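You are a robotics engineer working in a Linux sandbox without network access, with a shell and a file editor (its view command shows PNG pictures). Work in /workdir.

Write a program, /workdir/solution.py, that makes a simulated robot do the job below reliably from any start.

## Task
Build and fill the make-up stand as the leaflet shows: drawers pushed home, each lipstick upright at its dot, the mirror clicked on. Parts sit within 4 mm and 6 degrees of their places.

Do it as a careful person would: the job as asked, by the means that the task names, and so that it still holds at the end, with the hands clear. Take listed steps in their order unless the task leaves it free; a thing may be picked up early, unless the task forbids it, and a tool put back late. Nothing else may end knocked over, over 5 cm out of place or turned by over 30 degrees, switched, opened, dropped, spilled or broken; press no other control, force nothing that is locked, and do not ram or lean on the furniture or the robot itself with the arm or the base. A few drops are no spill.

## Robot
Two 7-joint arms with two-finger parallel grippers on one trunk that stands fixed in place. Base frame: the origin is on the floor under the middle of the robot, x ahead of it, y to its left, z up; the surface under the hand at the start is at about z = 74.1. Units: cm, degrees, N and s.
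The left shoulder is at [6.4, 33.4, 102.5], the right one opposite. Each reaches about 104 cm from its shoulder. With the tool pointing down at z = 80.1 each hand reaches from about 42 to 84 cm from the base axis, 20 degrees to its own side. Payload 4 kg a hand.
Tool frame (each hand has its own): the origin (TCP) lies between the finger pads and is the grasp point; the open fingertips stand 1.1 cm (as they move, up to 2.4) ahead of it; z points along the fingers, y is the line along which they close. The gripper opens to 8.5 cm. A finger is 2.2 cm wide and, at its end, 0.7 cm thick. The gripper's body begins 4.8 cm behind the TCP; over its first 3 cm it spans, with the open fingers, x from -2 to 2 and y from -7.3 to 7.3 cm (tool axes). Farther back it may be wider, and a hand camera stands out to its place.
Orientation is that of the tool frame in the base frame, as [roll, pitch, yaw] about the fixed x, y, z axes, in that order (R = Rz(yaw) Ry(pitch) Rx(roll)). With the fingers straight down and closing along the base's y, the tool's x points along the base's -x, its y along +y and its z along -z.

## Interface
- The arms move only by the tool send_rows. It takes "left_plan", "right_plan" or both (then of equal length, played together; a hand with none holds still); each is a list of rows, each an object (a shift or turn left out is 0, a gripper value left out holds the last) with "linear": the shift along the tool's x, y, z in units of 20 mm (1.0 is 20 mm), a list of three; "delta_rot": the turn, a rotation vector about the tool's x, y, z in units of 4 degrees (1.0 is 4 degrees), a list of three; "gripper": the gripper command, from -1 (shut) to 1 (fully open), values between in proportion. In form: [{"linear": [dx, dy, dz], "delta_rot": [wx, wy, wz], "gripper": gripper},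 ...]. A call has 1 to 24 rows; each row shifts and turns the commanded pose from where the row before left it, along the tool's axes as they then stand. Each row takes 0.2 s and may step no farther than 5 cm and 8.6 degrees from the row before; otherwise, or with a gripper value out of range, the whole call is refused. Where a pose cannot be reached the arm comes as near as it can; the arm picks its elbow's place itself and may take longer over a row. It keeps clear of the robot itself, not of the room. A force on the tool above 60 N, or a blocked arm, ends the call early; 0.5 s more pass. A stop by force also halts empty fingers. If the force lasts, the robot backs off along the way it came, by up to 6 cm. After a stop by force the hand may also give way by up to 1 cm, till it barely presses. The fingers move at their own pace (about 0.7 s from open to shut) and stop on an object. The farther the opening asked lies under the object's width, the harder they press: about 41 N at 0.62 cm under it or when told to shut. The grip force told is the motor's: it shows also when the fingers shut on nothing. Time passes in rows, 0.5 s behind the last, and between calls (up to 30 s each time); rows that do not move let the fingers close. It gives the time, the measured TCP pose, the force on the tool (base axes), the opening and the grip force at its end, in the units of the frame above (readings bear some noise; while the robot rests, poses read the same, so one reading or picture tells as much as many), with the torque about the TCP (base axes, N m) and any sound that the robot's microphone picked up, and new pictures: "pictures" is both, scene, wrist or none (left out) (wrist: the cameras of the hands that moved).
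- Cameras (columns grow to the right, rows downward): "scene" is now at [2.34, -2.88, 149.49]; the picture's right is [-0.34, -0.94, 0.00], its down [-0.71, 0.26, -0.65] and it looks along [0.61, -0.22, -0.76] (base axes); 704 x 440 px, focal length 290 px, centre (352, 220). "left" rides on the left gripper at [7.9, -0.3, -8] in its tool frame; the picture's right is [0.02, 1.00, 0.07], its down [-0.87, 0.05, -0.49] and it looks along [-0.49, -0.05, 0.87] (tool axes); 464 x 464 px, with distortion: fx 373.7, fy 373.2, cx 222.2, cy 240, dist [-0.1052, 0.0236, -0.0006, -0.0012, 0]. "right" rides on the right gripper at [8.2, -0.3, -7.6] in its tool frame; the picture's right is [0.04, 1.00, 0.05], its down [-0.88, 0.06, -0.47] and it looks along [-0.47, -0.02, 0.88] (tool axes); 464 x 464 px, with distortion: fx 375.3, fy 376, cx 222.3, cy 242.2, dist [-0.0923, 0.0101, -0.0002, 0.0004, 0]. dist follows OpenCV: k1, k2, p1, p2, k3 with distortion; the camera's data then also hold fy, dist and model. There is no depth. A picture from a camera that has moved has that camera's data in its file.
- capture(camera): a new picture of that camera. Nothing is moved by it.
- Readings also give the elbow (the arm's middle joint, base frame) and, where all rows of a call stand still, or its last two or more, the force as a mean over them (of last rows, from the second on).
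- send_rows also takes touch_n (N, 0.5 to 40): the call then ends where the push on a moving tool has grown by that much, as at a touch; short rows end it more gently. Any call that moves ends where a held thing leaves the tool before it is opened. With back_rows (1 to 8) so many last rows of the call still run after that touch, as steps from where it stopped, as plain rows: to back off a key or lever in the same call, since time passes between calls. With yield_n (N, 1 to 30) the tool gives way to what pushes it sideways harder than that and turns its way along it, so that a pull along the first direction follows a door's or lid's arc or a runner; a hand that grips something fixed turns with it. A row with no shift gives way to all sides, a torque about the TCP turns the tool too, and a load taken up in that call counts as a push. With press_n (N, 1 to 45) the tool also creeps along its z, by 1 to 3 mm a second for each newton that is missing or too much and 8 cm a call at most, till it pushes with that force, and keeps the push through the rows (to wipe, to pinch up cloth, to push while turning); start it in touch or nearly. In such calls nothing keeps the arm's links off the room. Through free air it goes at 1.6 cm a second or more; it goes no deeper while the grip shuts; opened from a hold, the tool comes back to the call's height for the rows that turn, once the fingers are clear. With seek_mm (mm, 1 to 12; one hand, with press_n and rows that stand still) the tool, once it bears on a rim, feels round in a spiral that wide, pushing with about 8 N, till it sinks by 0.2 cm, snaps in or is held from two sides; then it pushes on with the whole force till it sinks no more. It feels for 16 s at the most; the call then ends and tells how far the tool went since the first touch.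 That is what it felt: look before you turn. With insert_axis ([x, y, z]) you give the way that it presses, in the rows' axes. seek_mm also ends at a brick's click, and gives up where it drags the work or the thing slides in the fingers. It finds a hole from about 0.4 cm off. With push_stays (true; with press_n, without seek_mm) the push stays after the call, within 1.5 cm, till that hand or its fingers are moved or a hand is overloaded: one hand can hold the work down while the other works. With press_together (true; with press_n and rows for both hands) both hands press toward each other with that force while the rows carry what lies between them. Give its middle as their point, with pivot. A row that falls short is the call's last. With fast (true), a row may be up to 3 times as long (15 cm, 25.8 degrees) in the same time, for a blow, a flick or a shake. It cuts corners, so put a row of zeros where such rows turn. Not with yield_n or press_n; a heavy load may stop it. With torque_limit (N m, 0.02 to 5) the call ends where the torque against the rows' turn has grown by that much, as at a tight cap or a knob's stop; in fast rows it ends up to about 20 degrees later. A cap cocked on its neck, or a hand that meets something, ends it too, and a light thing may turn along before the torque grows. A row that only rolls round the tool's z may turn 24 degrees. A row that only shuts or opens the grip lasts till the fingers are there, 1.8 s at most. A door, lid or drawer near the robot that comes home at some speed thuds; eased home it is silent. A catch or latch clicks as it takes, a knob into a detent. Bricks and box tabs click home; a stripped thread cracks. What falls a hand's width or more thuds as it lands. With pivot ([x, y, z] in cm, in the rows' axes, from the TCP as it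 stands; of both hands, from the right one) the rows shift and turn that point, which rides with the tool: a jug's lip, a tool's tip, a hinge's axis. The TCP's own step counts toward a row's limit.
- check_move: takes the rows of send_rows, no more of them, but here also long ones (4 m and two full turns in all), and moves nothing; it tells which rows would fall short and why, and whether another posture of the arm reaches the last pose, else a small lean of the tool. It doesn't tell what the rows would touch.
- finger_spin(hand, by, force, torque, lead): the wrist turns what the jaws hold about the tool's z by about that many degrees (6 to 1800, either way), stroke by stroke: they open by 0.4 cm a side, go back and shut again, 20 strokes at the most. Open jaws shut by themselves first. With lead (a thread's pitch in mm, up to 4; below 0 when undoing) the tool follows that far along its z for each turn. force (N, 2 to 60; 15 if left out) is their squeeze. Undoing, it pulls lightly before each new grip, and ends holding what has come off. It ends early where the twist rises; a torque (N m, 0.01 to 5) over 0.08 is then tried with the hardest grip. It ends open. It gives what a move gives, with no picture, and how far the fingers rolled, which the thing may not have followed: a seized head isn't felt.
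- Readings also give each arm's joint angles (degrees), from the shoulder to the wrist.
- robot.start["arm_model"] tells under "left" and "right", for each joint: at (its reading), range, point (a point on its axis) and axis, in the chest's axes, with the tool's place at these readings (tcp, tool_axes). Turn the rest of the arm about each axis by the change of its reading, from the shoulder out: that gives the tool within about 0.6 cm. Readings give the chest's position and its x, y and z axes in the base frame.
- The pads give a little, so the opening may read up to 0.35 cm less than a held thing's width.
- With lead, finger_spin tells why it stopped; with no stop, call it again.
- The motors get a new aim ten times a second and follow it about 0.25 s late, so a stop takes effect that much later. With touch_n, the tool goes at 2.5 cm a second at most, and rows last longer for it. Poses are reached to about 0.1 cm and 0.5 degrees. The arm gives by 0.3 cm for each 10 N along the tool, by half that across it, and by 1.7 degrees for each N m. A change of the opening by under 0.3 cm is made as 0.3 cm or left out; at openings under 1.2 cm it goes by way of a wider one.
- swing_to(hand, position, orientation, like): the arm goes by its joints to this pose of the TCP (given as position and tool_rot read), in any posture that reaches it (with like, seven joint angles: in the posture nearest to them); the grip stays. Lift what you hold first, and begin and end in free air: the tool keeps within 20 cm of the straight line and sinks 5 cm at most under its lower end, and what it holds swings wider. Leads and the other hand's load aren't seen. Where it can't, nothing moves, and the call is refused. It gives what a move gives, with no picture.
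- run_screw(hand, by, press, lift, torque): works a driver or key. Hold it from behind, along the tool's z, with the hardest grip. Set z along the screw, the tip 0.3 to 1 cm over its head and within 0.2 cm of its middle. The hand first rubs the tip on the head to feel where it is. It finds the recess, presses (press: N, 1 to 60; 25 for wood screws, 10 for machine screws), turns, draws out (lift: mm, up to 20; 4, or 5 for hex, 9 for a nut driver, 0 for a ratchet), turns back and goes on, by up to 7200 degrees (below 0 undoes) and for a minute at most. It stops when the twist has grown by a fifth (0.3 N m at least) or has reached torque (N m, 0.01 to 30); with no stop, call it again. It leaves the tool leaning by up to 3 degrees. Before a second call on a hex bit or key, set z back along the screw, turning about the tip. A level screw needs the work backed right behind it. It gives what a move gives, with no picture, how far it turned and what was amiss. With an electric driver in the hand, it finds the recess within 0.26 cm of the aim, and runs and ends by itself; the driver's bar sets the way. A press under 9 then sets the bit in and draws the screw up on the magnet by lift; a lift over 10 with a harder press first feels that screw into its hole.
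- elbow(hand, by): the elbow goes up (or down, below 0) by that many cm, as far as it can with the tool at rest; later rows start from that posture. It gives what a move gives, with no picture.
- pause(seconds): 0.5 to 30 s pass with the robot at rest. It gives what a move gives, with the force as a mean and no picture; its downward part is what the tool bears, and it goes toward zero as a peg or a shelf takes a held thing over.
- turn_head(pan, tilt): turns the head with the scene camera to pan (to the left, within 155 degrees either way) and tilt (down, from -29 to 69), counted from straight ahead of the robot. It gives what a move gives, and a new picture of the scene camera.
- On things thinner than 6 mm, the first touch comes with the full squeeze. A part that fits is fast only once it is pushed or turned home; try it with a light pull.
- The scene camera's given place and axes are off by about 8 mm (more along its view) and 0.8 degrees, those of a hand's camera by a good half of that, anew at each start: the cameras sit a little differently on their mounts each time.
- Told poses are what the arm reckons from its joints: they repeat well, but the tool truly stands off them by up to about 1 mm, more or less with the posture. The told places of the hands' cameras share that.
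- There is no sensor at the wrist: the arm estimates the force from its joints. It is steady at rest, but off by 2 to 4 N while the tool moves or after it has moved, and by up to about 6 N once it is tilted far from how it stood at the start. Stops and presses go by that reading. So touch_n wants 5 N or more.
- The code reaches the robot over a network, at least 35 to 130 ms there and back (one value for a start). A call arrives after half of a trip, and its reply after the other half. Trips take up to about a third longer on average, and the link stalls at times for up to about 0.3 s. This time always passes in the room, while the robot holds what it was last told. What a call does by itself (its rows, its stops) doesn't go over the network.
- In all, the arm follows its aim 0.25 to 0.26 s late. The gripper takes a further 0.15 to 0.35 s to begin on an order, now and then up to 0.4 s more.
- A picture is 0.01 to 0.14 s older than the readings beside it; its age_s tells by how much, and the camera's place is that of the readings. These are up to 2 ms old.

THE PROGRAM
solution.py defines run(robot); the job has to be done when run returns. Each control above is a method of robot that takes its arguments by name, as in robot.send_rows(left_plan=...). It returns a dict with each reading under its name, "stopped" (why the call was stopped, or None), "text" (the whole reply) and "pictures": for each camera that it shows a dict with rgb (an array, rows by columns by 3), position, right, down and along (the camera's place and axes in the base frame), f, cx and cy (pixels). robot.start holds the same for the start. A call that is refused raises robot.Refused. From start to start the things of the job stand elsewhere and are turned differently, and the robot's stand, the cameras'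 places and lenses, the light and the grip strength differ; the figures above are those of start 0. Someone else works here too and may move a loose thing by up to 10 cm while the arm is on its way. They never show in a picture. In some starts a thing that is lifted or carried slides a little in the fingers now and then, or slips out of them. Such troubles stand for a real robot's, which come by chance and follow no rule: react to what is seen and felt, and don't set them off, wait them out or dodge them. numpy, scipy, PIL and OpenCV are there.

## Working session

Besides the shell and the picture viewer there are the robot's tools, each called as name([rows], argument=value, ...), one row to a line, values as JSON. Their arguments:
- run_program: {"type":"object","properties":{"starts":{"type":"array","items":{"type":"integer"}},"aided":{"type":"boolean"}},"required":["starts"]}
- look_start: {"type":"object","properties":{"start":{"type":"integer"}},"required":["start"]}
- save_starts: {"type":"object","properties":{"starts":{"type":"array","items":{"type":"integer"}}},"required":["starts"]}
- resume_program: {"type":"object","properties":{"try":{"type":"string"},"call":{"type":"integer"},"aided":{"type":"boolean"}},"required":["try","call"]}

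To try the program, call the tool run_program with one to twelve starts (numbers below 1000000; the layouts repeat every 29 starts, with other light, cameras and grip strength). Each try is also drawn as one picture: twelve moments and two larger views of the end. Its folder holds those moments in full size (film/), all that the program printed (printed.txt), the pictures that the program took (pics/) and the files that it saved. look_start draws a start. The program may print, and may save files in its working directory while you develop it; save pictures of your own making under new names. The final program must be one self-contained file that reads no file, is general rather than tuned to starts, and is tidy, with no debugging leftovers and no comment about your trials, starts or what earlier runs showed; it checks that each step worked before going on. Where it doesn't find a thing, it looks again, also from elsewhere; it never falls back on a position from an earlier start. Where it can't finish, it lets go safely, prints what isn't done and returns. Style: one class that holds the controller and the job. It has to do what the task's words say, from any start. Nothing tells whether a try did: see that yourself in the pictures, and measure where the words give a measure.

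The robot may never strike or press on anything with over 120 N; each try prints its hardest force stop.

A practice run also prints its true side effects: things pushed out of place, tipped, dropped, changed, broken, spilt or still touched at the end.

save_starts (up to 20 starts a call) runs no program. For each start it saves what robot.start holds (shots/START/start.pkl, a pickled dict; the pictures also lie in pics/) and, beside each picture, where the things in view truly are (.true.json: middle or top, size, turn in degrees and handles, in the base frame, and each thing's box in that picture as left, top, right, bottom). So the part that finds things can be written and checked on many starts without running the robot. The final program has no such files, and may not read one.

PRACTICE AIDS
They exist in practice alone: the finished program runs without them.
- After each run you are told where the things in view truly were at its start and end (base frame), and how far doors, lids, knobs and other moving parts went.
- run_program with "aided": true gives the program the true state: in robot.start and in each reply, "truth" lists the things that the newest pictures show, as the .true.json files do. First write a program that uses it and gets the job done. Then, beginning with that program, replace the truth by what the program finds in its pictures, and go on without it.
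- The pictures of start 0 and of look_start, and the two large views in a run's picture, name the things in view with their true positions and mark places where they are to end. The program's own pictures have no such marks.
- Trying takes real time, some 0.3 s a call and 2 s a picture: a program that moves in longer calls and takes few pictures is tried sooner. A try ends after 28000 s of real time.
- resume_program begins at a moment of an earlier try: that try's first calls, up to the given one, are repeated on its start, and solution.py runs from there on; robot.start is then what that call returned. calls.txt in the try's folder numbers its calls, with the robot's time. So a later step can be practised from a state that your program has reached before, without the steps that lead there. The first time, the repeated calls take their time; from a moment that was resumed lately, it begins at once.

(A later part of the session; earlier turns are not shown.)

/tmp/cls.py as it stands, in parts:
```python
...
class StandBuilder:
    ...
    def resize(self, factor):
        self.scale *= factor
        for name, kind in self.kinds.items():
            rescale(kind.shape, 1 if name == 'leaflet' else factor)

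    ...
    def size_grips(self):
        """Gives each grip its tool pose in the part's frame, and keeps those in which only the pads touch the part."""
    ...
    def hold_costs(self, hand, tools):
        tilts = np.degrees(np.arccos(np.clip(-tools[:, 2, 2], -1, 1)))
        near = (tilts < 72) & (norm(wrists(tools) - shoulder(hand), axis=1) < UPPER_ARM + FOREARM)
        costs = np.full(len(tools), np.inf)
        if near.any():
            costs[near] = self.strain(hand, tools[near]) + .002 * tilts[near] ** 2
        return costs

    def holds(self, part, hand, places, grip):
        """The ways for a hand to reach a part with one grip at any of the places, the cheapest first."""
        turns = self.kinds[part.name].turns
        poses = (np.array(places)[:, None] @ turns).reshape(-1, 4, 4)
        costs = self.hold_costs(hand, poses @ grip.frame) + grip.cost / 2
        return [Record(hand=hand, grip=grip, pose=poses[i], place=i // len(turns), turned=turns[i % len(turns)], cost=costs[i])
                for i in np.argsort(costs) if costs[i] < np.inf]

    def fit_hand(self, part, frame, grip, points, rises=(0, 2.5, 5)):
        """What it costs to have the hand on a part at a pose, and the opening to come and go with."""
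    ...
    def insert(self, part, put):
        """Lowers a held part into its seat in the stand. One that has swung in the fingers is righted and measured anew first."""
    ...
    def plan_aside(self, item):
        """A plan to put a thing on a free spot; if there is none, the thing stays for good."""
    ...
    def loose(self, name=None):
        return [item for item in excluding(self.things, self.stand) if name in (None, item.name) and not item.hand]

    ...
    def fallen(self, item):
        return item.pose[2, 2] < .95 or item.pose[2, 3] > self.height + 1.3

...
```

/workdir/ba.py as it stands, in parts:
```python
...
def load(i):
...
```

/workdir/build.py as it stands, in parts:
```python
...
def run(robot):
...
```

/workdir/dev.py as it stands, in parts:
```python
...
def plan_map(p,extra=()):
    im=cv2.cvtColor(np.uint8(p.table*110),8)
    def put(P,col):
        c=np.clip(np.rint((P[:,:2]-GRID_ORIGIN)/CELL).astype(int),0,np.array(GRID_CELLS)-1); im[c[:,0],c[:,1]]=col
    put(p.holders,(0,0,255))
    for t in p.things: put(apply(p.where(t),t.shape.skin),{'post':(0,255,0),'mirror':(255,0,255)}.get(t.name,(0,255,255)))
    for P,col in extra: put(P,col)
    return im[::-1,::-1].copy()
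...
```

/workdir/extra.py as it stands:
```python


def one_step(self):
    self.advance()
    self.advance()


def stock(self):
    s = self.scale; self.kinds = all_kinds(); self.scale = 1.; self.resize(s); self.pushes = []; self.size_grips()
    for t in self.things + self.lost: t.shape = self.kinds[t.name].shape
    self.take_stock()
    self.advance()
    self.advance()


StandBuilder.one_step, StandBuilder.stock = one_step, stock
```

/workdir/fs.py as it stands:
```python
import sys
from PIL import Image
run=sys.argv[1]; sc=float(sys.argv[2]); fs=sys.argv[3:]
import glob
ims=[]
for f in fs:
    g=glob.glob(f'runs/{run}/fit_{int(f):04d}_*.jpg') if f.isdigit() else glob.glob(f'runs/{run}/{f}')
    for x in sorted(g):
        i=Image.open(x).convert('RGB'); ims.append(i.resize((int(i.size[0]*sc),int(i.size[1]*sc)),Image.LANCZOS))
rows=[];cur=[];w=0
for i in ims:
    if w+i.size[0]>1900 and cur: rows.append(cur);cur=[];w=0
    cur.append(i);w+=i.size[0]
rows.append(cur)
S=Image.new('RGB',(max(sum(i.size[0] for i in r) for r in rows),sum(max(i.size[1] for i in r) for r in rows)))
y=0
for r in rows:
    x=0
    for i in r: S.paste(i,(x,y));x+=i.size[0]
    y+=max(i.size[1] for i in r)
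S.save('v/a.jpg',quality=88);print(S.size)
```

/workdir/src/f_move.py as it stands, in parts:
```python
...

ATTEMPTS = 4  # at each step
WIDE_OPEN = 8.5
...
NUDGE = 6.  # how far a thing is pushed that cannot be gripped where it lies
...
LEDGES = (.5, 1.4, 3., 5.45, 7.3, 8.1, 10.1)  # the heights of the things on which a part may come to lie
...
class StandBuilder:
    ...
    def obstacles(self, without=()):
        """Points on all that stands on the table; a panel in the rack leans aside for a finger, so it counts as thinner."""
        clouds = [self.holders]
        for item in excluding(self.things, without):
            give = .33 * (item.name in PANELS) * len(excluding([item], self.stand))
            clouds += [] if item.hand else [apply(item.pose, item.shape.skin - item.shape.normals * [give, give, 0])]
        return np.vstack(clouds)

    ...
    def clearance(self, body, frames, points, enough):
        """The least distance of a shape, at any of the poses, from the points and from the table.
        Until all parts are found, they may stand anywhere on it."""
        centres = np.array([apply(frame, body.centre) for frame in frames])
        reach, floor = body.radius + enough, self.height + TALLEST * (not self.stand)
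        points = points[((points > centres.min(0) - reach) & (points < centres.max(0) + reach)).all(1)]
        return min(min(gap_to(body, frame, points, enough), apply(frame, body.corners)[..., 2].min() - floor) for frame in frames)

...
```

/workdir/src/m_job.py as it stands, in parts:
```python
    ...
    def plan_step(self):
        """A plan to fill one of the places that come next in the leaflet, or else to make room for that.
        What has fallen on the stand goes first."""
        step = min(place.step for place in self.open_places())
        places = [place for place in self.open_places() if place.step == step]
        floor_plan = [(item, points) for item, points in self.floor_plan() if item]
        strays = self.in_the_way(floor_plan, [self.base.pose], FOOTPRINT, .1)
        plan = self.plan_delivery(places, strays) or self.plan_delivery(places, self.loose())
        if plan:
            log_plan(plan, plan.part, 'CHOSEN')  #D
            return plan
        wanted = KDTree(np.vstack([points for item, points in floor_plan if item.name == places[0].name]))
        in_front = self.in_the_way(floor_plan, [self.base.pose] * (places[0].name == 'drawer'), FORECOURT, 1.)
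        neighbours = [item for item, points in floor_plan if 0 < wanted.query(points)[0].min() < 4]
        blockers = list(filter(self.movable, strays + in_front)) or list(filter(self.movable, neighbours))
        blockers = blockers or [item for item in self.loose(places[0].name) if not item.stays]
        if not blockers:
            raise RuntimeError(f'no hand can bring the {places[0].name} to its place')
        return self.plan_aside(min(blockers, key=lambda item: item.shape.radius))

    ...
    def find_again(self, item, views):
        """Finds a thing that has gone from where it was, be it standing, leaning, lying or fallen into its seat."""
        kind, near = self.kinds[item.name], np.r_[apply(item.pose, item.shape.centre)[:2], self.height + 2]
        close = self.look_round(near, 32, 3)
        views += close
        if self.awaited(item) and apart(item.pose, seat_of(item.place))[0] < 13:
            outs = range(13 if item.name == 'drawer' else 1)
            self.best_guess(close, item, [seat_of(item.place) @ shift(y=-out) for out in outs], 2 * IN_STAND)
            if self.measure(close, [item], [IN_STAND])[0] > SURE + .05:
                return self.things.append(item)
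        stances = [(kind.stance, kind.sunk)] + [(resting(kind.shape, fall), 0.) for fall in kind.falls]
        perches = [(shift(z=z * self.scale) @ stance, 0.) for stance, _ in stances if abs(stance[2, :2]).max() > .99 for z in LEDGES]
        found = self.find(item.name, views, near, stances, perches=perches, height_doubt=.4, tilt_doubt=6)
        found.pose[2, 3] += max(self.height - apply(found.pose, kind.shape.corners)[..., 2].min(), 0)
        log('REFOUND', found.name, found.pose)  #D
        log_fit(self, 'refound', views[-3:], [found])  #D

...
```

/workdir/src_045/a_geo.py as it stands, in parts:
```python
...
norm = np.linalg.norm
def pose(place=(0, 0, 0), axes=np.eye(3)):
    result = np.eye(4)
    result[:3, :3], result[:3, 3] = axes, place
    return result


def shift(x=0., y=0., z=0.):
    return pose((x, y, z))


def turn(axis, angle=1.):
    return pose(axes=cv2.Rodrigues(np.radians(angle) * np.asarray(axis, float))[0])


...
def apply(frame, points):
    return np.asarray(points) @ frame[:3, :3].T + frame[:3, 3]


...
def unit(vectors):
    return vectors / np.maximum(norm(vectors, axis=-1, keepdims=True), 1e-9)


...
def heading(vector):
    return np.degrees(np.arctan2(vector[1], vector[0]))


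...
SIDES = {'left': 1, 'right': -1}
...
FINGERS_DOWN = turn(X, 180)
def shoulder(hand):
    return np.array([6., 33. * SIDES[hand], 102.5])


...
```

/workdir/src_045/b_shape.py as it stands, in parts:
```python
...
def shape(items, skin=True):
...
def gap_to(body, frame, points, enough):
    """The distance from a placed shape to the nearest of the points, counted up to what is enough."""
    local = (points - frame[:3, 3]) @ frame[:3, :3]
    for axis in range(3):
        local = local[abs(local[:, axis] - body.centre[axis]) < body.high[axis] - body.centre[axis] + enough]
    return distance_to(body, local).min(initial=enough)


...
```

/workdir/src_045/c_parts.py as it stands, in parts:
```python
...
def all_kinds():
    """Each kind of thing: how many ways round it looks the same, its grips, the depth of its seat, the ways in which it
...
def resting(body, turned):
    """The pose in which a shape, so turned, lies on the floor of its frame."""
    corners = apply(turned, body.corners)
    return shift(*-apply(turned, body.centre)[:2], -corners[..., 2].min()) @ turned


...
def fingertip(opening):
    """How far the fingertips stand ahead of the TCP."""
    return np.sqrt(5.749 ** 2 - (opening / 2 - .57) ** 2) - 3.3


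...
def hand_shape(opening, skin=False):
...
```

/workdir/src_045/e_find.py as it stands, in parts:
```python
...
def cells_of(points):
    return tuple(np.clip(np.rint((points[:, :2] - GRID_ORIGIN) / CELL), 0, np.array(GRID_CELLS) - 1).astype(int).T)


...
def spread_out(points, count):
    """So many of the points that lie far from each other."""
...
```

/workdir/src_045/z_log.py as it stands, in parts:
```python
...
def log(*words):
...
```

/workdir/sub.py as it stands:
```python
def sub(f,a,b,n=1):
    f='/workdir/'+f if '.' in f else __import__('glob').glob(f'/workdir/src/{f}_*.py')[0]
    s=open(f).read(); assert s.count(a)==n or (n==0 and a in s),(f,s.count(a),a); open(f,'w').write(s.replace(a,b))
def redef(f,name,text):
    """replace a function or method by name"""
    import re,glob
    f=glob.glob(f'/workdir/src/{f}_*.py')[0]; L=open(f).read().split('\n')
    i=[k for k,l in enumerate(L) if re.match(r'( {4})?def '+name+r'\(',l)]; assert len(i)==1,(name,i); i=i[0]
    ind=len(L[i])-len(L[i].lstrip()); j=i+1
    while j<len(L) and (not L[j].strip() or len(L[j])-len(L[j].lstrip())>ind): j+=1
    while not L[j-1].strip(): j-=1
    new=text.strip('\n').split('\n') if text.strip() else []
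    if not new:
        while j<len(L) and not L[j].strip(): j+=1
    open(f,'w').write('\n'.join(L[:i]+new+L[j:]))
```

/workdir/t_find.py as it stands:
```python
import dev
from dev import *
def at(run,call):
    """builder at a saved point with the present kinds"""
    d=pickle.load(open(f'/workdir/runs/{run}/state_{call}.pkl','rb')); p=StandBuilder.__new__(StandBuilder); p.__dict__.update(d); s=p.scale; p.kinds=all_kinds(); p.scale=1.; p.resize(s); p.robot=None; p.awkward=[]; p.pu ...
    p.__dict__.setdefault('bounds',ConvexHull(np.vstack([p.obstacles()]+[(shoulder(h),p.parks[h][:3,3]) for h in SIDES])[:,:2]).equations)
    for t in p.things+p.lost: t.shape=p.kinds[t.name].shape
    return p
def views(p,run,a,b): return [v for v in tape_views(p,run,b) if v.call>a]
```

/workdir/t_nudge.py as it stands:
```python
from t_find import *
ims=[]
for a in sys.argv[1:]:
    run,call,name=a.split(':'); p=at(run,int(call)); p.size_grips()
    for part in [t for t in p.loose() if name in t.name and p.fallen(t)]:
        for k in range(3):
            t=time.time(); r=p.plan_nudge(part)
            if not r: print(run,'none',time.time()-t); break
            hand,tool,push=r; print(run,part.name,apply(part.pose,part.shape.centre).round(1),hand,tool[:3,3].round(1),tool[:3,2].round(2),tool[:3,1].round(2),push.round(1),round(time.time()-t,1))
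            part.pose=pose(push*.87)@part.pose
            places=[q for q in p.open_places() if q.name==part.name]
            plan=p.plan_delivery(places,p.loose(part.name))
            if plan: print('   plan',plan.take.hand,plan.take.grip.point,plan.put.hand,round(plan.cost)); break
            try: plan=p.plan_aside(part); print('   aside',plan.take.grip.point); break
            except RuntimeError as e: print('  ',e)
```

```bash
cd /workdir && W=200 ./lg.sh 045_start61 681 834 | grep -v "still.* 0\.[6-9]"; grep -i -A25 "end" runs/045_start61/printed.txt | head -5; python fs.py 045_start61 1.4 'film/11*' ; cat src/g_see.py | sed -n '/def look_round/,$p'
```

```text
681 measure shadow brush 0.79 [0.02 -0.01 0.09 0.13 -0.12 0] deck 0.78 [0 0.02 0.03 0.03 -0.03 -0.04] [-0.01 -0.02 -0.02 -0.04 0.02 -0.03]
681 PLACED shadow brush [-0.02 0.02 0.09 -0.33 0.22 0]
681 POINT 16
681 CHOSEN powder brush right [0 0 6] -40 5.76 3.50 right [0 0 6] -40 5.13 3.50 meet None cost 10.89
690 ELBOW left [-12 40 -49 106 -38 23 73] [20 30 0 108 -74 46 99]
710 measure powder brush 0.82 [-0.09 -0.13 0 0.03 -0.03 0] [-0.03 0 0 0 -0.04 0] [0 0.01 0 -0.03 0.01 0] [-0.01 0 0.01 0 -0.02 0]
719 DROPPED powder brush [50.75 -19.8 80.77 0.1 -0.1 90.2]
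719 MISHAP the powder brush has slipped out of the fingers work>advance>carry_out>fetch>lift>check_held
719 POINT mishap
752 measure deck 0.79 [0.04 -0.02 0.04 0 -0.01 0] [-0.01 0.05 0 -0.04 -0.04 0.04] [0 0.02 0 -0.02 0 0.03] [-0.01 0.05 0 -0.03 -0.04 0.03]
765 likeliest powder brush 0.34 59 [50.23 -15.22 80.31]
765 likeliest powder brush 0.33 59 [50.35 -21.58 76.9]
770 likeliest powder brush 0.29 59 [50.7 -16.77 79.3]
770 likeliest powder brush 0.30 59 [50.75 -16.73 79.3]
772 likeliest powder brush 0.32 59 [49.95 -14.86 79.19]
772 likeliest powder brush 0.31 59 [50.73 -16.73 79.27]
795 likeliest powder brush 0.34 59 [70.64 52.26 73.9]
795 likeliest powder brush 0.29 59 [50.73 -16.72 79.36]
803 likeliest powder brush 0.30 59 [70.61 52.23 74.08]
803 likeliest powder brush 0.29 59 [50.73 -16.72 79.36]
826 likeliest powder brush 0.30 59 [80.89 50.65 74.03]
826 likeliest powder brush 0.29 59 [50.34 -21.67 76.87]
834 MISHAP the powder brush is nowhere to be seen take_stock>find_again>find
834 POINT mishap
(896, 560)
    def look_round(self, place, distance, count, hands=SIDES):
        """Pictures of a place from several sides, from above whatever may have come to stand there."""
        views = []

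        def dislike(rays):
            return 20 * abs(rays[:, 2] + .85) + sum(30 * np.maximum(rays @ view.told[:3, 2] - .5, 0) for view in views)

        for _ in range(count):
            views += self.look_at(np.array([place]), distance, dislike, hands, TALLEST + 2)
        return views

    def sweep(self, skew=0):
        """Pictures of the whole table from above, by both hands at once."""
        columns = [((8, 0), (-52, -4)), ((28, 10), (-34, -3)), ((44, 20), (-12, 0))]
        views = []
        for x, lean, row in ((66, 36, columns), (51, 17, columns[::-1])):
            for column in row:
                goals = {hand: shift(x, y, self.height + 38) @ turn(X, roll) @ turn(Z, -skew * SIDES[hand])
                         @ turn(Y, -lean) @ FINGERS_DOWN for hand, (y, roll) in zip(SIDES, column)}
                views += self.look_from(goals, WIDE_OPEN)
        return views

    def look_from(self, goals, opening):
        """Takes the free hands, high above the table, to their goals, and a picture with each."""
        paths, goals = {}, {hand: goal for hand, goal in goals.items() if not self.held(hand)}
        for hand, goal in goals.items():
            above = drawn_in(hand, shift(z=goal[2, 3] - self.aims[hand][2, 3]) @ self.aims[hand])
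            paths[hand] = route(hand, self.joints(hand), [self.aims[hand], above], [goal])
        self.play(paths, opening)
        return [self.picture(hand) for hand in goals]

    # ------------------------------------------------------------ finding

    def resize(self, factor):
        self.scale *= factor
        for name, kind in self.kinds.items():
            rescale(kind.shape, 1 if name == 'leaflet' else factor)

    def spread(self, item, spread):
        """The spread of a thing's pose, without the turn that a round thing doesn't show."""
        return np.array(spread, float) * [1, 1, 1, 1, 1, self.kinds[item.name].symmetry != ROUND]

    def overlaps(self, item, others):
        """Whether a thing would reach into one of the others, or lie in the leaflet's plane like a picture in it."""
        points = apply(self.where(item), item.shape.skin - .15 * item.shape.normals)
        for other in others:
            depth, share = (.8, .4) if other.name == 'leaflet' else (-.1, .08)
            local = apply(inverse(self.where(other)), points)
            if norm(local - other.shape.centre, axis=1).min() < other.shape.radius and (distance_to(other.shape, local) < depth).mean() > share:
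                return True
        return False

    def likeliest(self, name, views, stances, near=None, height_doubt=.15, tilt_doubt=.5, on_top=False):
        """The best match in the views for a kind of thing, among the known things or on top of them, with its score."""
        kind, area, others = self.kinds[name], self.table, self.things
        if near is not None:
            area = area * (.2 * within(9, near) + .8 * within(18, near))
        layer = layer_maker(views, [item for item in others if not on_top or item.name in (name, 'leaflet')], self.height, self.table)

        def offers(stance, sunk):
            period = 360 / kind.symmetry if stance[2, 2] > .99 else 360
            marks = marks_of(kind.shape, stance, sunk, on_top)
            for score, frame in proposals(marks, period, layer, area if area.any() else self.table):
                item = thing(name, kind.shape, shift(z=self.height) @ frame @ stance)
                item.sunk = sunk
                yield score, item

        best = -1., None
        ranked = heapq.merge(*itertools.starmap(offers, stances), key=lambda offer: -offer[0])
        for rank, (_, item) in enumerate(itertools.islice(ranked, 60)):
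            upward = abs(item.pose[2, :3])
            shifts = (.25 + .05 * (kind.shape.high - kind.shape.low)) * (1 - upward) + height_doubt * upward
            spread = self.spread(item, np.r_[shifts, tilt_doubt * (1 - upward) + 3 * upward])
            if tilt_doubt > 2:
                fit(item, views, spread, others)
            elif kind.shape.radius < 5.5:
                adjust(sightings(views, [item], others), [(item, spread * [1, 1, 1, 1, 1, 4], item.pose)], (3, 2))
            result = fit(item, views, spread, others, wide=kind.shape.radius >= 5.5)
            score = result.support * result.amount / (result.amount + 8) * colour_match(item, views, others)
            if score > best[0] and not self.overlaps(item, others):
                best = score, item
            if best[0] > FOUND + .1 * (rank < 19) and rank >= (6 if kind.symmetry == 1 else 1):
                break
        log('likeliest', name, best[0], rank, best[1] and best[1].pose[:3, 3])  #D
        return best

    def find(self, name, views, near=None, stances=None, enough=FOUND, perches=(), **options):
        """Finds a thing that isn't known yet, in one of the stances on the table or of the perches on other things.
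        Where the views don't show it, more are taken and added to them."""
        kind = self.kinds[name]
        for attempt in range(6):
            score, item = self.likeliest(name, views, stances or [(kind.stance, kind.sunk)], near if attempt < 3 else None, **options)
            if perches and score < FOUND + .1:
                score, item = max((score, item), self.likeliest(name, views, perches, near, on_top=True, **options), key=first_of)
            if score > enough - .01 * attempt:
                self.things.append(item)
                return item
            place = near if near is not None and attempt == 0 else item and apply(item.pose, item.shape.centre)
            if attempt in (2, 4) or place is None:
                self.park_both()
                views += self.sweep(30 * (3 - attempt))
            else:
                views += self.look_round(place, 22 + kind.shape.radius, 2)
        raise LookupError(f'the {name} is nowhere to be seen')

    def calibrate_on_fingers(self, hand, views):
        """Finds how a camera sits on its hand from where it shows the fingers."""
        mount, trials = self.mounts[hand], []
        for offset in (-.7, 0, .7):
            mount.pose = shift(y=offset)
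            search(finger_sightings(views), mount, [.4, .3, .5, .1, .1, .4],
                   lambda seen: -leverage(seen, camera_of(seen.view, seen.subject)))
            fingers = finger_sightings(views)
            adjust(fingers, [(mount, np.full(6, .5), pose())])
            trials.append((support(fingers)[0], mount.pose))
        mount.pose = max(trials, key=first_of)[1]

    def calibrate(self, views, parts):
        """Fits the cameras' mounts, the kit's scale and the table's height to parts that stand on the table."""
        def scale_and_height(seen):
            outward = ((seen.world - seen.subject.pose[:3, 3]) * seen.gain).sum(1)
            return np.c_[.03 * outward, seen.gain[:, 2]] * (seen.subject.hand is None)

        for tolerance in (5, 4, 3, 2, 1.5, 1, .8, .8):
            for part in parts:
                part.pose = levelled(part.pose, self.height)
            free = [(mount, np.full(6, .5), pose()) for mount in self.mounts.values()]
            free += [(view.error, .6 * ARM_ERROR, pose()) for view in views]
            free += [(part, np.array([1, 1, 0, 0, 0, 5.]), part.pose) for part in parts]
            step, _ = adjust(sightings(views, parts, self.things) + finger_sightings(views[:6]), free, (tolerance,),
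                             scale_and_height, 2)
            self.resize(1 + .03 * step[-2])
            self.height += step[-1]
        log('calibrated', self.scale * 26.4, self.height, *[difference(pose(), m.pose) for m in self.mounts.values()], support(sightings(views, parts, self.things))[0], support(finger_sightings(views[:6]))[0])  #D

    def survey(self):
        """Calibrates the hand cameras and finds all parts and what stands in their way."""
        views = self.look_from({hand: shift(58, y, self.height + 38) @ turn(Y, -30) @ FINGERS_DOWN
                                for hand, y in zip(SIDES, (16, -30))}, 2.5) + self.sweep()
        for hand, mount in self.mounts.items():
            own = [view for view in views if view.name == hand]
            self.calibrate_on_fingers(hand, own[:2])
            mount.table = table_colour(own, self.height)
        self.resize(.96 / self.scale)
        self.things = []
        self.table = table_area(views, self.height)
        large = ('base', 'deck', 'drawer', 'drawer')
        self.height = np.median([self.find(name, views, enough=.3, height_doubt=.8).pose[2, 3] for name in large])
        self.calibrate(views, self.things)
        self.things = []
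        self.base, *_ = parts = [self.find(name, views) for name in large]
        self.find('leaflet', views)
        self.table &= within(REACH, shoulder('left')) | within(REACH, shoulder('right'))
        for hand, side in SIDES.items():
            self.parks[hand][1, 3] = side * max(44, side * self.base.pose[1, 3] + 42)
        for hand in SIDES:
            self.park(OTHER[hand])
            views += self.look_round(self.base.pose[:3, 3], 34, 3, [hand])
        self.calibrate(views, parts)
        rack = self.find('upright', views).pose[:3, 3] + 4 * Z
        for name in ('back panel', 'upright', 'upright'):
            self.find(name, views, rack)
        for shade in SHADES:
            self.find(shade + ' lipstick', views)
        brushes = [self.find(name, views) for name in CUPS for _ in CUPS[name]]
        self.find('mirror', views)
        self.find('post', views, np.mean([part.pose[:3, 3] for part in brushes], axis=0) + 5 * Z, enough=.3)
        self.map_table(views)
        log_survey(self, views)  #D

    def map_table(self, views):
        """Maps the holders, of which the rack is hidden by its panels, the area of the job and the usable table top."""
        layer = layer_maker(views, self.things, self.height, self.table)
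        dark = cv2.morphologyEx(np.uint8(np.maximum(layer('dark', .4), layer('dark', 2.6)) > .55), cv2.MORPH_OPEN, np.ones((4, 4)))
        dark |= distance_map(np.vstack([apply(panel.pose, panel.shape.skin[norm(panel.shape.skin, axis=1) < 3.5])
                                        for panel in self.things if panel.name in PANELS])) < 1.4
        cells = GRID_ORIGIN + 2 * CELL * np.argwhere(dark[::2, ::2])
        cells = cells[KDTree([item.pose[:2, 3] for item in self.things if self.kinds[item.name].stance[2, 3]]).query(cells)[0] < 6]
        self.holders = np.vstack([np.c_[cells, np.full(len(cells), self.height + z)] for z in (.9, 2.6)])
        points = self.obstacles()
        self.bounds = ConvexHull(np.vstack([points] + [(shoulder(hand), self.parks[hand][:3, 3]) for hand in SIDES])[:, :2]).equations
        outside = distance_map(points[points[:, 2] < self.height + 2])
        bare = cv2.morphologyEx(np.uint8(layer('table', 0) > .42), cv2.MORPH_CLOSE, np.ones((3, 3)))
        self.margins = CELL * cv2.distanceTransform((outside < 1.5) | bare & (outside < 11), cv2.DIST_L2, 3)
        self.table = (outside < 3) | self.table & (outside < 25)
```

View /workdir/v/a.jpg

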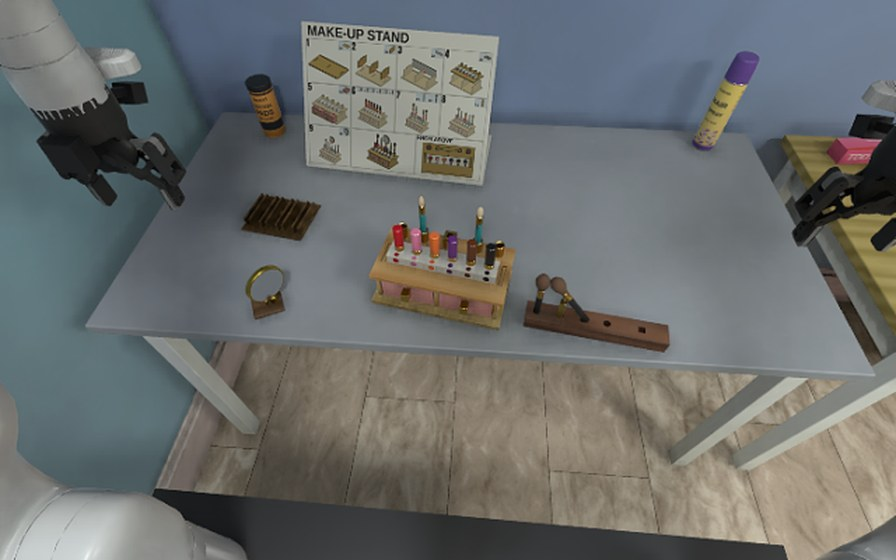

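```bash
cd /workdir && cat t_perch.py && cat > e2.py <<'E'
import sys; sys.path.insert(0,'/workdir')
from sub import *
redef('k','plan_nudge','''
    def ways_out(self, item, points):
        """The level shifts that take a thing past the others to where the hands get at it better, each with its gain."""
        def merit(outline):
            stretch = min(norm(outline.mean(0) - shoulder(hand)[:2]) for hand in SIDES)
            inland = np.minimum(self.margins[cells_of(outline)], 5)
            return 6 * np.minimum(others.query(outline)[0], 5).mean() + 5 * inland.mean() - 1.5 * max(abs(stretch - 52) - 12, 0)

        others, here = KDTree(points[:, :2]), apply(item.pose, spread_out(item.shape.skin, 40))[:, :2]
        lengthwise = heading(item.pose[:, np.argmax(item.shape.high - item.shape.low)])
        for bearing in range(0, 360, 15):
            push = NUDGE * turn(Z, lengthwise + bearing)[:3, 0]
            gaps = [gap_to(item.shape, pose(share * push + .4 * Z) @ item.pose, points, .3) for share in np.linspace(0, 1.2, 16)]
            gain = merit(here + push[:2]) - merit(here)
            if min(gaps) > gaps[0] - .15 and gain > -3:
                yield push, gain

    def plan_nudge(self, item):
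        """The hand, the first pose of its shut fingers and the shift with which to push a thing into the open, or None."""
        points, own, fingers, options = self.obstacles([item]), apply(item.pose, item.shape.skin), hand_shape(0.), []
        x, y, z = apply(item.pose, item.shape.centre)
        tips = [turn(X, lean) @ turn(Y, pitch) @ FINGERS_DOWN @ turn(Z, roll) @ shift(z=-fingertip(0))
                for lean, pitch, roll in itertools.product(range(-40, 41, 20), range(-40, 41, 20), range(0, 360, 90))]
        tips = [shift(z=-apply(tip, fingers.corners)[..., 2].min()) @ tip for tip in tips]
        heights = max(z - .25, self.height + .15), own[:, 2].max() - .45
        for (push, gain), hand, height in itertools.product(self.ways_out(item, points), SIDES, heights):
            tools = shift(x, y, height) @ turn(Z, heading(push)) @ tips
            costs = self.hold_costs(hand, tools) + 3 * (height - z) - gain
            options += [(cost, hand, tool, push) for cost, tool in zip(costs, tools) if cost < np.inf]
        for _, hand, tool, push in sorted(options, key=first_of):
            while min(gap_to(fingers, tool @ shift(z=-back), own, 1) for back in (0, 3)) < .8:
                tool = pose(-.4 * unit(push)) @ tool
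            way = np.array([pose(share * push) @ tool @ shift(z=-back) for share in np.linspace(0, 1, 6) for back in (0, 3)])
            if all(self.clearance(fingers, [stop], points, 1) > .12 for stop in way) and self.hold_costs(hand, way).max() < 25:
                log('NUDGE', item.name, hand, _, tool, push)  #D
                return hand, tool, push
        return None
''')
sub('m','''        return self.plan_aside(min(blockers, key=lambda item: item.shape.radius))''','''        return self.plan_aside(min(blockers, key=lambda item: item.shape.radius - self.fallen(item)))''')
sub('m','''for stance, _ in stances if abs(stance[2, :2]).max() > .99 for z in LEDGES]''','''for stance, _ in stances[1:] for z in LEDGES
                   if abs(stance[2, :2]).max() > .99 or z in LEDGES[1:3]]''')
E
python e2.py; sed -i 's/part.pose=pose(push\*.87)@part.pose/part.pose=pose(push*.87)@part.pose\n            if "52" in run: part.pose=shift(*apply(part.pose,part.shape.centre)[:2],p.height)@turn(Z,heading(part.pose[:,2]))@resting(part.shape,turn(Y,90))/' t_nudge.py; python t_nudge.py 045_start52:234:upright 045_start59:351:upright 045_start62:864:mirror 045_start54:717:plum | grep -v NUDGE;  time python t_perch.py "045_start61:834:719:765:powder brush"
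```

```text
from t_find import *
for arg in sys.argv[1:]:
    run,st,a,b,name=arg.split(':'); p=at(run,int(st)); V=views(p,run,int(a),int(b)); name=name.replace('_',' ')
    item=[t for t in p.lost+[t for t in p.things if t.hand] if name in t.name][0]
    if item.hand: p.lose(item)
    kind=p.kinds[item.name]; near=np.r_[apply(item.pose, item.shape.centre)[:2], p.height + 2]
    stances=[(kind.stance,kind.sunk)]+[(resting(kind.shape,f),0.) for f in kind.falls]
    perches=[(shift(z=z * p.scale) @ s, 0.) for s, _ in stances if abs(s[2, :2]).max() > .99 for z in LEDGES]
    for S,top in ((stances,False),(perches,True)):
        t=time.time(); sc,it=p.likeliest(item.name,V,S,near,height_doubt=.4,tilt_doubt=6,on_top=top); log(run,top,sc,it.pose,time.time()-t)
045_start52 upright [85.4 26.  76.2] left [84.6 25.9 81.3] [ 0.34  0.02 -0.94] [ 0.06 -1.    0.  ] [-0.3  6.   0. ] 1.0
   no hand can put the upright aside
045_start52 none 0.13108468055725098
045_start59 upright [65.2 30.8 79.3] left [73.1 31.9 81.5] [-0.  0. -1.] [ 0.13 -0.99 -0.  ] [-5.9 -0.8  0. ] 0.2
   plan left [ 0.  -4.6  5.2] left 4
045_start62 mirror [58.7 16.5 74. ] left [61.2 11.9 77.3] [-0.18 -0.43 -0.88] [ 0.44 -0.84  0.32] [-2.1  5.6  0. ] 5.4
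   no hand can put the mirror aside
045_start62 mirror [56.9 21.4 74. ] right [49.7 20.7 76.3] [ 0.34  0.03 -0.94] [0.94 0.09 0.34] [6.  0.6 0. ] 0.2
   plan left [0.  0.  0.2] right 40
045_start54 plum lipstick [60.4 15.7 83. ] left [64.1 11.3 86.1] [ 0.23  0.25 -0.94] [ 0.74 -0.67  0.  ] [-4.5  4.   0. ] 0.5
   no hand can put the plum lipstick aside
045_start54 plum lipstick [56.6 19.2 83. ] right [59.6 15.4 86.2] [ 0.47  0.01 -0.88] [ 0.62 -0.72  0.32] [-4.5  4.   0. ] 1.2
   no hand can put the plum lipstick aside
045_start54 plum lipstick [52.7 22.7 83. ] left [55.5 18.  86. ] [ 0.43  0.48 -0.77] [-0.74  0.67 -0.  ] [-4.5  4.   0. ] 1.1
   plan left [0.  0.  5.3] left 24
765 16s likeliest powder brush 0.26 59 [53.95 -19.04 74.55]
765 16s 045_start61 False 0.26 [53.95 -19.04 74.55 25.2 -0.2 -156.3] 13.29
765 28s likeliest powder brush 0.28 59 [50.37 -21.73 76.88]
765 28s 045_start61 True 0.28 [50.37 -21.73 76.88 78.5 0.4 178.7] 12.06
real	0m28.366s
user	0m43.811s
sys	0m0.804s
```

```bash
cd /workdir && sed -i 's/for s, _ in stances if abs(s\[2, :2\]).max() > .99 for z in LEDGES\]/for s, _ in stances[1:] for z in LEDGES if abs(s[2, :2]).max() > .99 or z in LEDGES[1:3]]/' t_perch.py && python t_perch.py "045_start61:834:719:765:powder brush" "045_start61:834:719:772:powder brush"; python - <<'E'
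from t_find import *
p=at('045_start52',234); p.size_grips(); part=[t for t in p.loose('upright')][0]
part.pose=pose((0,5.2,0))@part.pose
part.pose=shift(*apply(part.pose,part.shape.centre)[:2],p.height)@turn(Z,heading(part.pose[:,2]))@resting(part.shape,turn(Y,90))
for push,g in p.ways_out(part,p.obstacles([part])): print(push.round(1),round(g,1))
im=plan_map(p); im[...,0]=np.maximum(im[...,0],np.uint8(np.minimum(p.margins,5)*50)[::-1,::-1])
cv2.imwrite('v/a.jpg',cv2.resize(im,None,fx=2.5,fy=2.5,interpolation=0))
import collections; n=collections.Counter(); pts=p.obstacles([part])
for hand in SIDES:
    for g in p.kinds[part.name].grips:
        for h in p.holds(part,hand,[part.pose],g):
            c,o=p.fit_hand(part,h.pose,g,pts); print(hand,g.point,g.lean,round(h.cost,1),round(c,1))
E
```

```text
765 15s likeliest powder brush 0.26 59 [53.95 -19.04 74.55]
765 15s 045_start61 False 0.26 [53.95 -19.04 74.55 25.2 -0.2 -156.3] 13.07
765 18s likeliest powder brush 0.66 1 [50.39 -21.38 76.89]
765 18s 045_start61 True 0.66 [50.39 -21.38 76.89 37.2 3.2 168.7] 3.37
772 36s likeliest powder brush 0.32 59 [49.99 -14.92 79.36]
772 36s 045_start61 False 0.32 [49.99 -14.92 79.36 110.7 0.7 4] 16.51
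772 39s likeliest powder brush 0.67 1 [50.39 -21.39 76.91]
772 39s 045_start61 True 0.67 [50.39 -21.39 76.91 37.4 -2.3 175.9] 2.62
```

View /workdir/v/a.jpg

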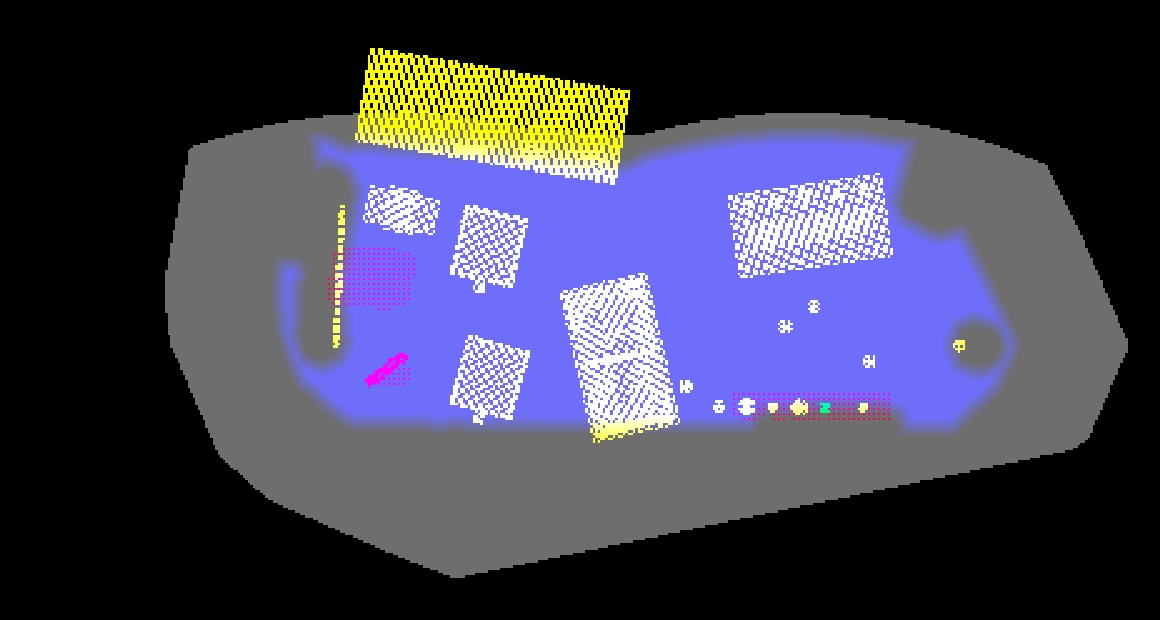

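```bash
cd /workdir && cat build.py; sed -n '/resume/,+8p' src/z_log.py | head -30
```

```text
import glob,sys,re
src=''.join(open(f).read() for f in sorted(glob.glob('/workdir/src/[a-y]_*.py')) if 't_mot' not in f)
if 'final' in sys.argv:
    src=''.join(l for l in src.splitlines(True) if not l.rstrip().endswith('#D'))+'\n\ndef run(robot):\n    StandBuilder(robot).run()\n'
else:
    entry=(sys.argv[1:] or ['run'])[0]
    src+=open('/workdir/src/z_log.py').read()+(open('/workdir/extra.py').read() if entry!='run' else '')+f'''

def run(robot):
    LOG.file = open('log.txt', 'w'); LOG.t0 = time.time()
    if robot.start.get('time_s', 1) > 0:
        builder = StandBuilder.__new__(StandBuilder); path = open('/workdir/resume.txt').read().strip()
        builder.__dict__.update(pickle.load(open(path, 'rb')), robot=Recorder(robot), troubles=(RuntimeError, LookupError, ValueError, robot.Refused)); log('resumed', path)
        LOG.calls = int(path.split('_')[-1][:-4]) if 'state_' in path else 0
    else:
        builder = StandBuilder(Recorder(robot))
    try:
        builder.{entry}()
    except Exception:
        log(traceback.format_exc()); print(traceback.format_exc()[-120:])
    print('calls', LOG.calls, 'real', round(time.time() - LOG.t0))
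'''
open('/workdir/solution.py','w').write(src); compile(src,'solution.py','exec'); print(len(src.splitlines()),'lines')
```

```bash
cd /workdir && cat > e3.py <<'E'
import sys; sys.path.insert(0,'/workdir')
from sub import *
sub('build.py',"path = open('/workdir/resume.txt').read().strip()","path = min(open('/workdir/resume.txt').read().split(), key=lambda f: abs(pickle.load(open(f, 'rb'))['state']['time_s'] - robot.start['time_s']))")
open('extra.py','a').write('''

def recover(self):
    s = self.scale; self.kinds = all_kinds(); self.scale = 1.; self.resize(s); self.pushes = []; self.size_grips()
    for t in self.things + self.lost: t.shape = self.kinds[t.name].shape
    n, work, advance = len(self.stand), StandBuilder.work, StandBuilder.advance
    def first(self):
        StandBuilder.work = work
        raise RuntimeError('resumed')
    def adv(self):
        if len(self.stand) > n: raise EOFError('recovered')
        return advance(self)
    StandBuilder.work, StandBuilder.advance = first, adv
    self.run()


StandBuilder.recover = recover
''')
sub('f','ATTEMPTS = 4','ATTEMPTS = 6')
E
python e3.py; echo '{}' > drops.txt; python build.py recover; for s in 59/state_351 62/state_864 54/state_717 61/state_719 58/state_187 52/state_234; do echo /workdir/runs/045_start$s.pkl; done > resume.txt; python -c "
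import pickle,dev,__main__
for f in open('resume.txt').read().split(): print(pickle.load(open(f,'rb'))['state']['time_s'])"
```

```text
2520 lines
556.8
1418.1
1142.6
1181.4
321.0
404.1
```

resume_program(try="045_start59", call=351)

```text
start 59: the program ran to its end; ended at 1010 s after 308 calls; force stops 0; side effects: none; picture: runs/046_start59/film.png
truly, at the start (base frame, cm): make-up stand base middle [69.8, -5.7, 74.9], turned -92.0 degrees; upright panel middle [64.9, 32.9, 78.2], turned 95.0 degrees; upright panel middle [65.2, 29.0, 78.2], turned 95.0 degrees; upright panel middle [65.6, 25.0, 78.2], turned 95.0 degrees; white back panel middle [64.5, 36.8, 77.8], turned -175.0 degrees; pink drawer middle [52.1, 0.7, 76.9], turned -50.0 degrees; pink drawer middle [71.2, 16.4, 76.9], turned -94.0 degrees; top deck middle [83.6, -39.2, 76.0], turned -69.0 degrees; ruby lipstick middle [54.0, -24.8, 77.8], turned -98.0 degrees; rose lipstick middle [62.4, -23.1, 77.8], turned 103.0 degrees; coral lipstick middle [67.6, -47.4, 77.8], turned -131.0 degrees; plum lipstick middle [60.4, -46.2, 77.8], turned -131.0 degrees; cocoa lipstick middle [54.3, -13.8, 77.8], turned -64.0 degrees; onyx lipstick middle [59.5, -32.4, 77.8], turned -111.0 degrees; black powder brush middle [48.7, -26.3, 81.2], turned -79.0 degrees; teal shadow brush middle [49.9, -30.5, 80.4], turned 128.0 degrees
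truly, at the end (base frame, cm): make-up stand base middle [61.1, -5.7, 74.9], turned -91.0 degrees; upright panel middle [58.8, 28.8, 76.7], turned -172.0 degrees; upright panel middle [55.7, -5.7, 76.0], turned -17.0 degrees; upright panel middle [61.4, 5.9, 78.4], turned 89.0 degrees; white back panel middle [63.7, 36.6, 77.8], turned -172.0 degrees; pink drawer middle [68.1, -56.0, 76.9], turned 85.0 degrees; pink drawer middle [71.2, 16.4, 76.9], turned -94.0 degrees; top deck middle [83.6, -39.2, 76.0], turned -69.0 degrees; ruby lipstick middle [54.0, -24.8, 77.8], turned -98.0 degrees; rose lipstick middle [62.4, -23.1, 77.8], turned 103.0 degrees; coral lipstick middle [67.6, -47.4, 77.8], turned -131.0 degrees; plum lipstick middle [60.4, -46.2, 77.8], turned -131.0 degrees; cocoa lipstick middle [66.0, -38.0, 77.8], turned -94.0 degrees; onyx lipstick middle [59.5, -32.4, 77.8], turned -111.0 degrees; black powder brush middle [48.7, -26.3, 81.2], turned -79.0 degrees; teal shadow brush middle [49.9, -30.5, 80.4], turned 128.0 degrees
Mishap: resumed.
Mishap: no hand can put the upright aside.
Mishap: stopped in row 6 (left hand): the held thing left the tool.
Mishap: stopped in row 7 (left hand): the held thing left the tool.
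Mishap: stopped in row 7 (left hand): the held thing left the tool.
Mishap: the upright is not where it was.
Not done: upright, 17 more.
calls 659 real 385
```

resume_program(try="045_start58", call=187)

```text
start 58: the program ran to its end; ended at 412 s after 64 calls; force stops 0; side effects: none; picture: runs/047_start58/film.png
truly, at the start (base frame, cm): make-up stand base middle [65.2, -16.5, 74.8], turned 160.0 degrees; upright panel middle [72.3, 28.7, 78.0], turned 129.0 degrees; upright panel middle [75.9, 25.0, 78.0], turned 129.0 degrees; upright panel middle [78.3, 22.0, 78.0], turned 129.0 degrees; white back panel middle [71.1, 31.0, 77.6], turned -141.0 degrees; pink drawer middle [50.4, 5.2, 76.7], turned -121.0 degrees; pink drawer middle [72.1, 2.3, 76.7], turned -85.0 degrees; top deck middle [69.4, -49.9, 75.9], turned -76.0 degrees; ruby lipstick middle [36.5, -54.4, 77.5], turned 29.0 degrees; rose lipstick middle [53.4, -45.1, 77.5], turned 79.0 degrees; coral lipstick middle [61.9, -28.7, 77.5], turned 40.0 degrees; plum lipstick middle [49.6, -62.4, 77.5], turned -172.0 degrees; cocoa lipstick middle [45.1, -27.3, 77.5], turned -4.0 degrees; onyx lipstick middle [41.9, -23.6, 77.5], turned -83.0 degrees; black powder brush middle [44.7, -36.0, 80.9], turned 147.0 degrees; teal shadow brush middle [44.5, -40.3, 80.1], turned 172.0 degrees
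truly, at the end (base frame, cm): make-up stand base middle [50.2, -13.7, 74.8], turned 174.0 degrees; upright panel middle [61.5, -15.0, 78.2], turned -6.0 degrees; upright panel middle [38.9, -12.6, 78.2], turned -5.0 degrees; upright panel middle [50.2, -13.8, 78.2], turned -6.0 degrees; white back panel middle [49.5, -20.0, 77.8], turned 174.0 degrees; pink drawer middle [50.4, 5.2, 76.7], turned -121.0 degrees; pink drawer middle [72.1, 2.3, 76.7], turned -85.0 degrees; top deck middle [69.4, -49.9, 75.9], turned -76.0 degrees; ruby lipstick middle [36.5, -54.4, 77.5], turned 29.0 degrees; rose lipstick middle [53.4, -45.1, 77.5], turned 79.0 degrees; coral lipstick middle [61.9, -28.7, 77.5], turned 40.0 degrees; plum lipstick middle [49.6, -62.4, 77.5], turned -172.0 degrees; cocoa lipstick middle [45.1, -27.3, 77.5], turned -4.0 degrees; onyx lipstick middle [41.9, -23.6, 77.5], turned -83.0 degrees; black powder brush middle [44.7, -36.0, 80.9], turned 147.0 degrees; teal shadow brush middle [44.5, -40.3, 80.1], turned 172.0 degrees
Mishap: resumed.
elf.stand) > n: raise EOFError('recovered')
                            ^^^^^^^^^^^^^^^^^^^^^^^^^^^
EOFError: recovered

calls 251 real 91
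```

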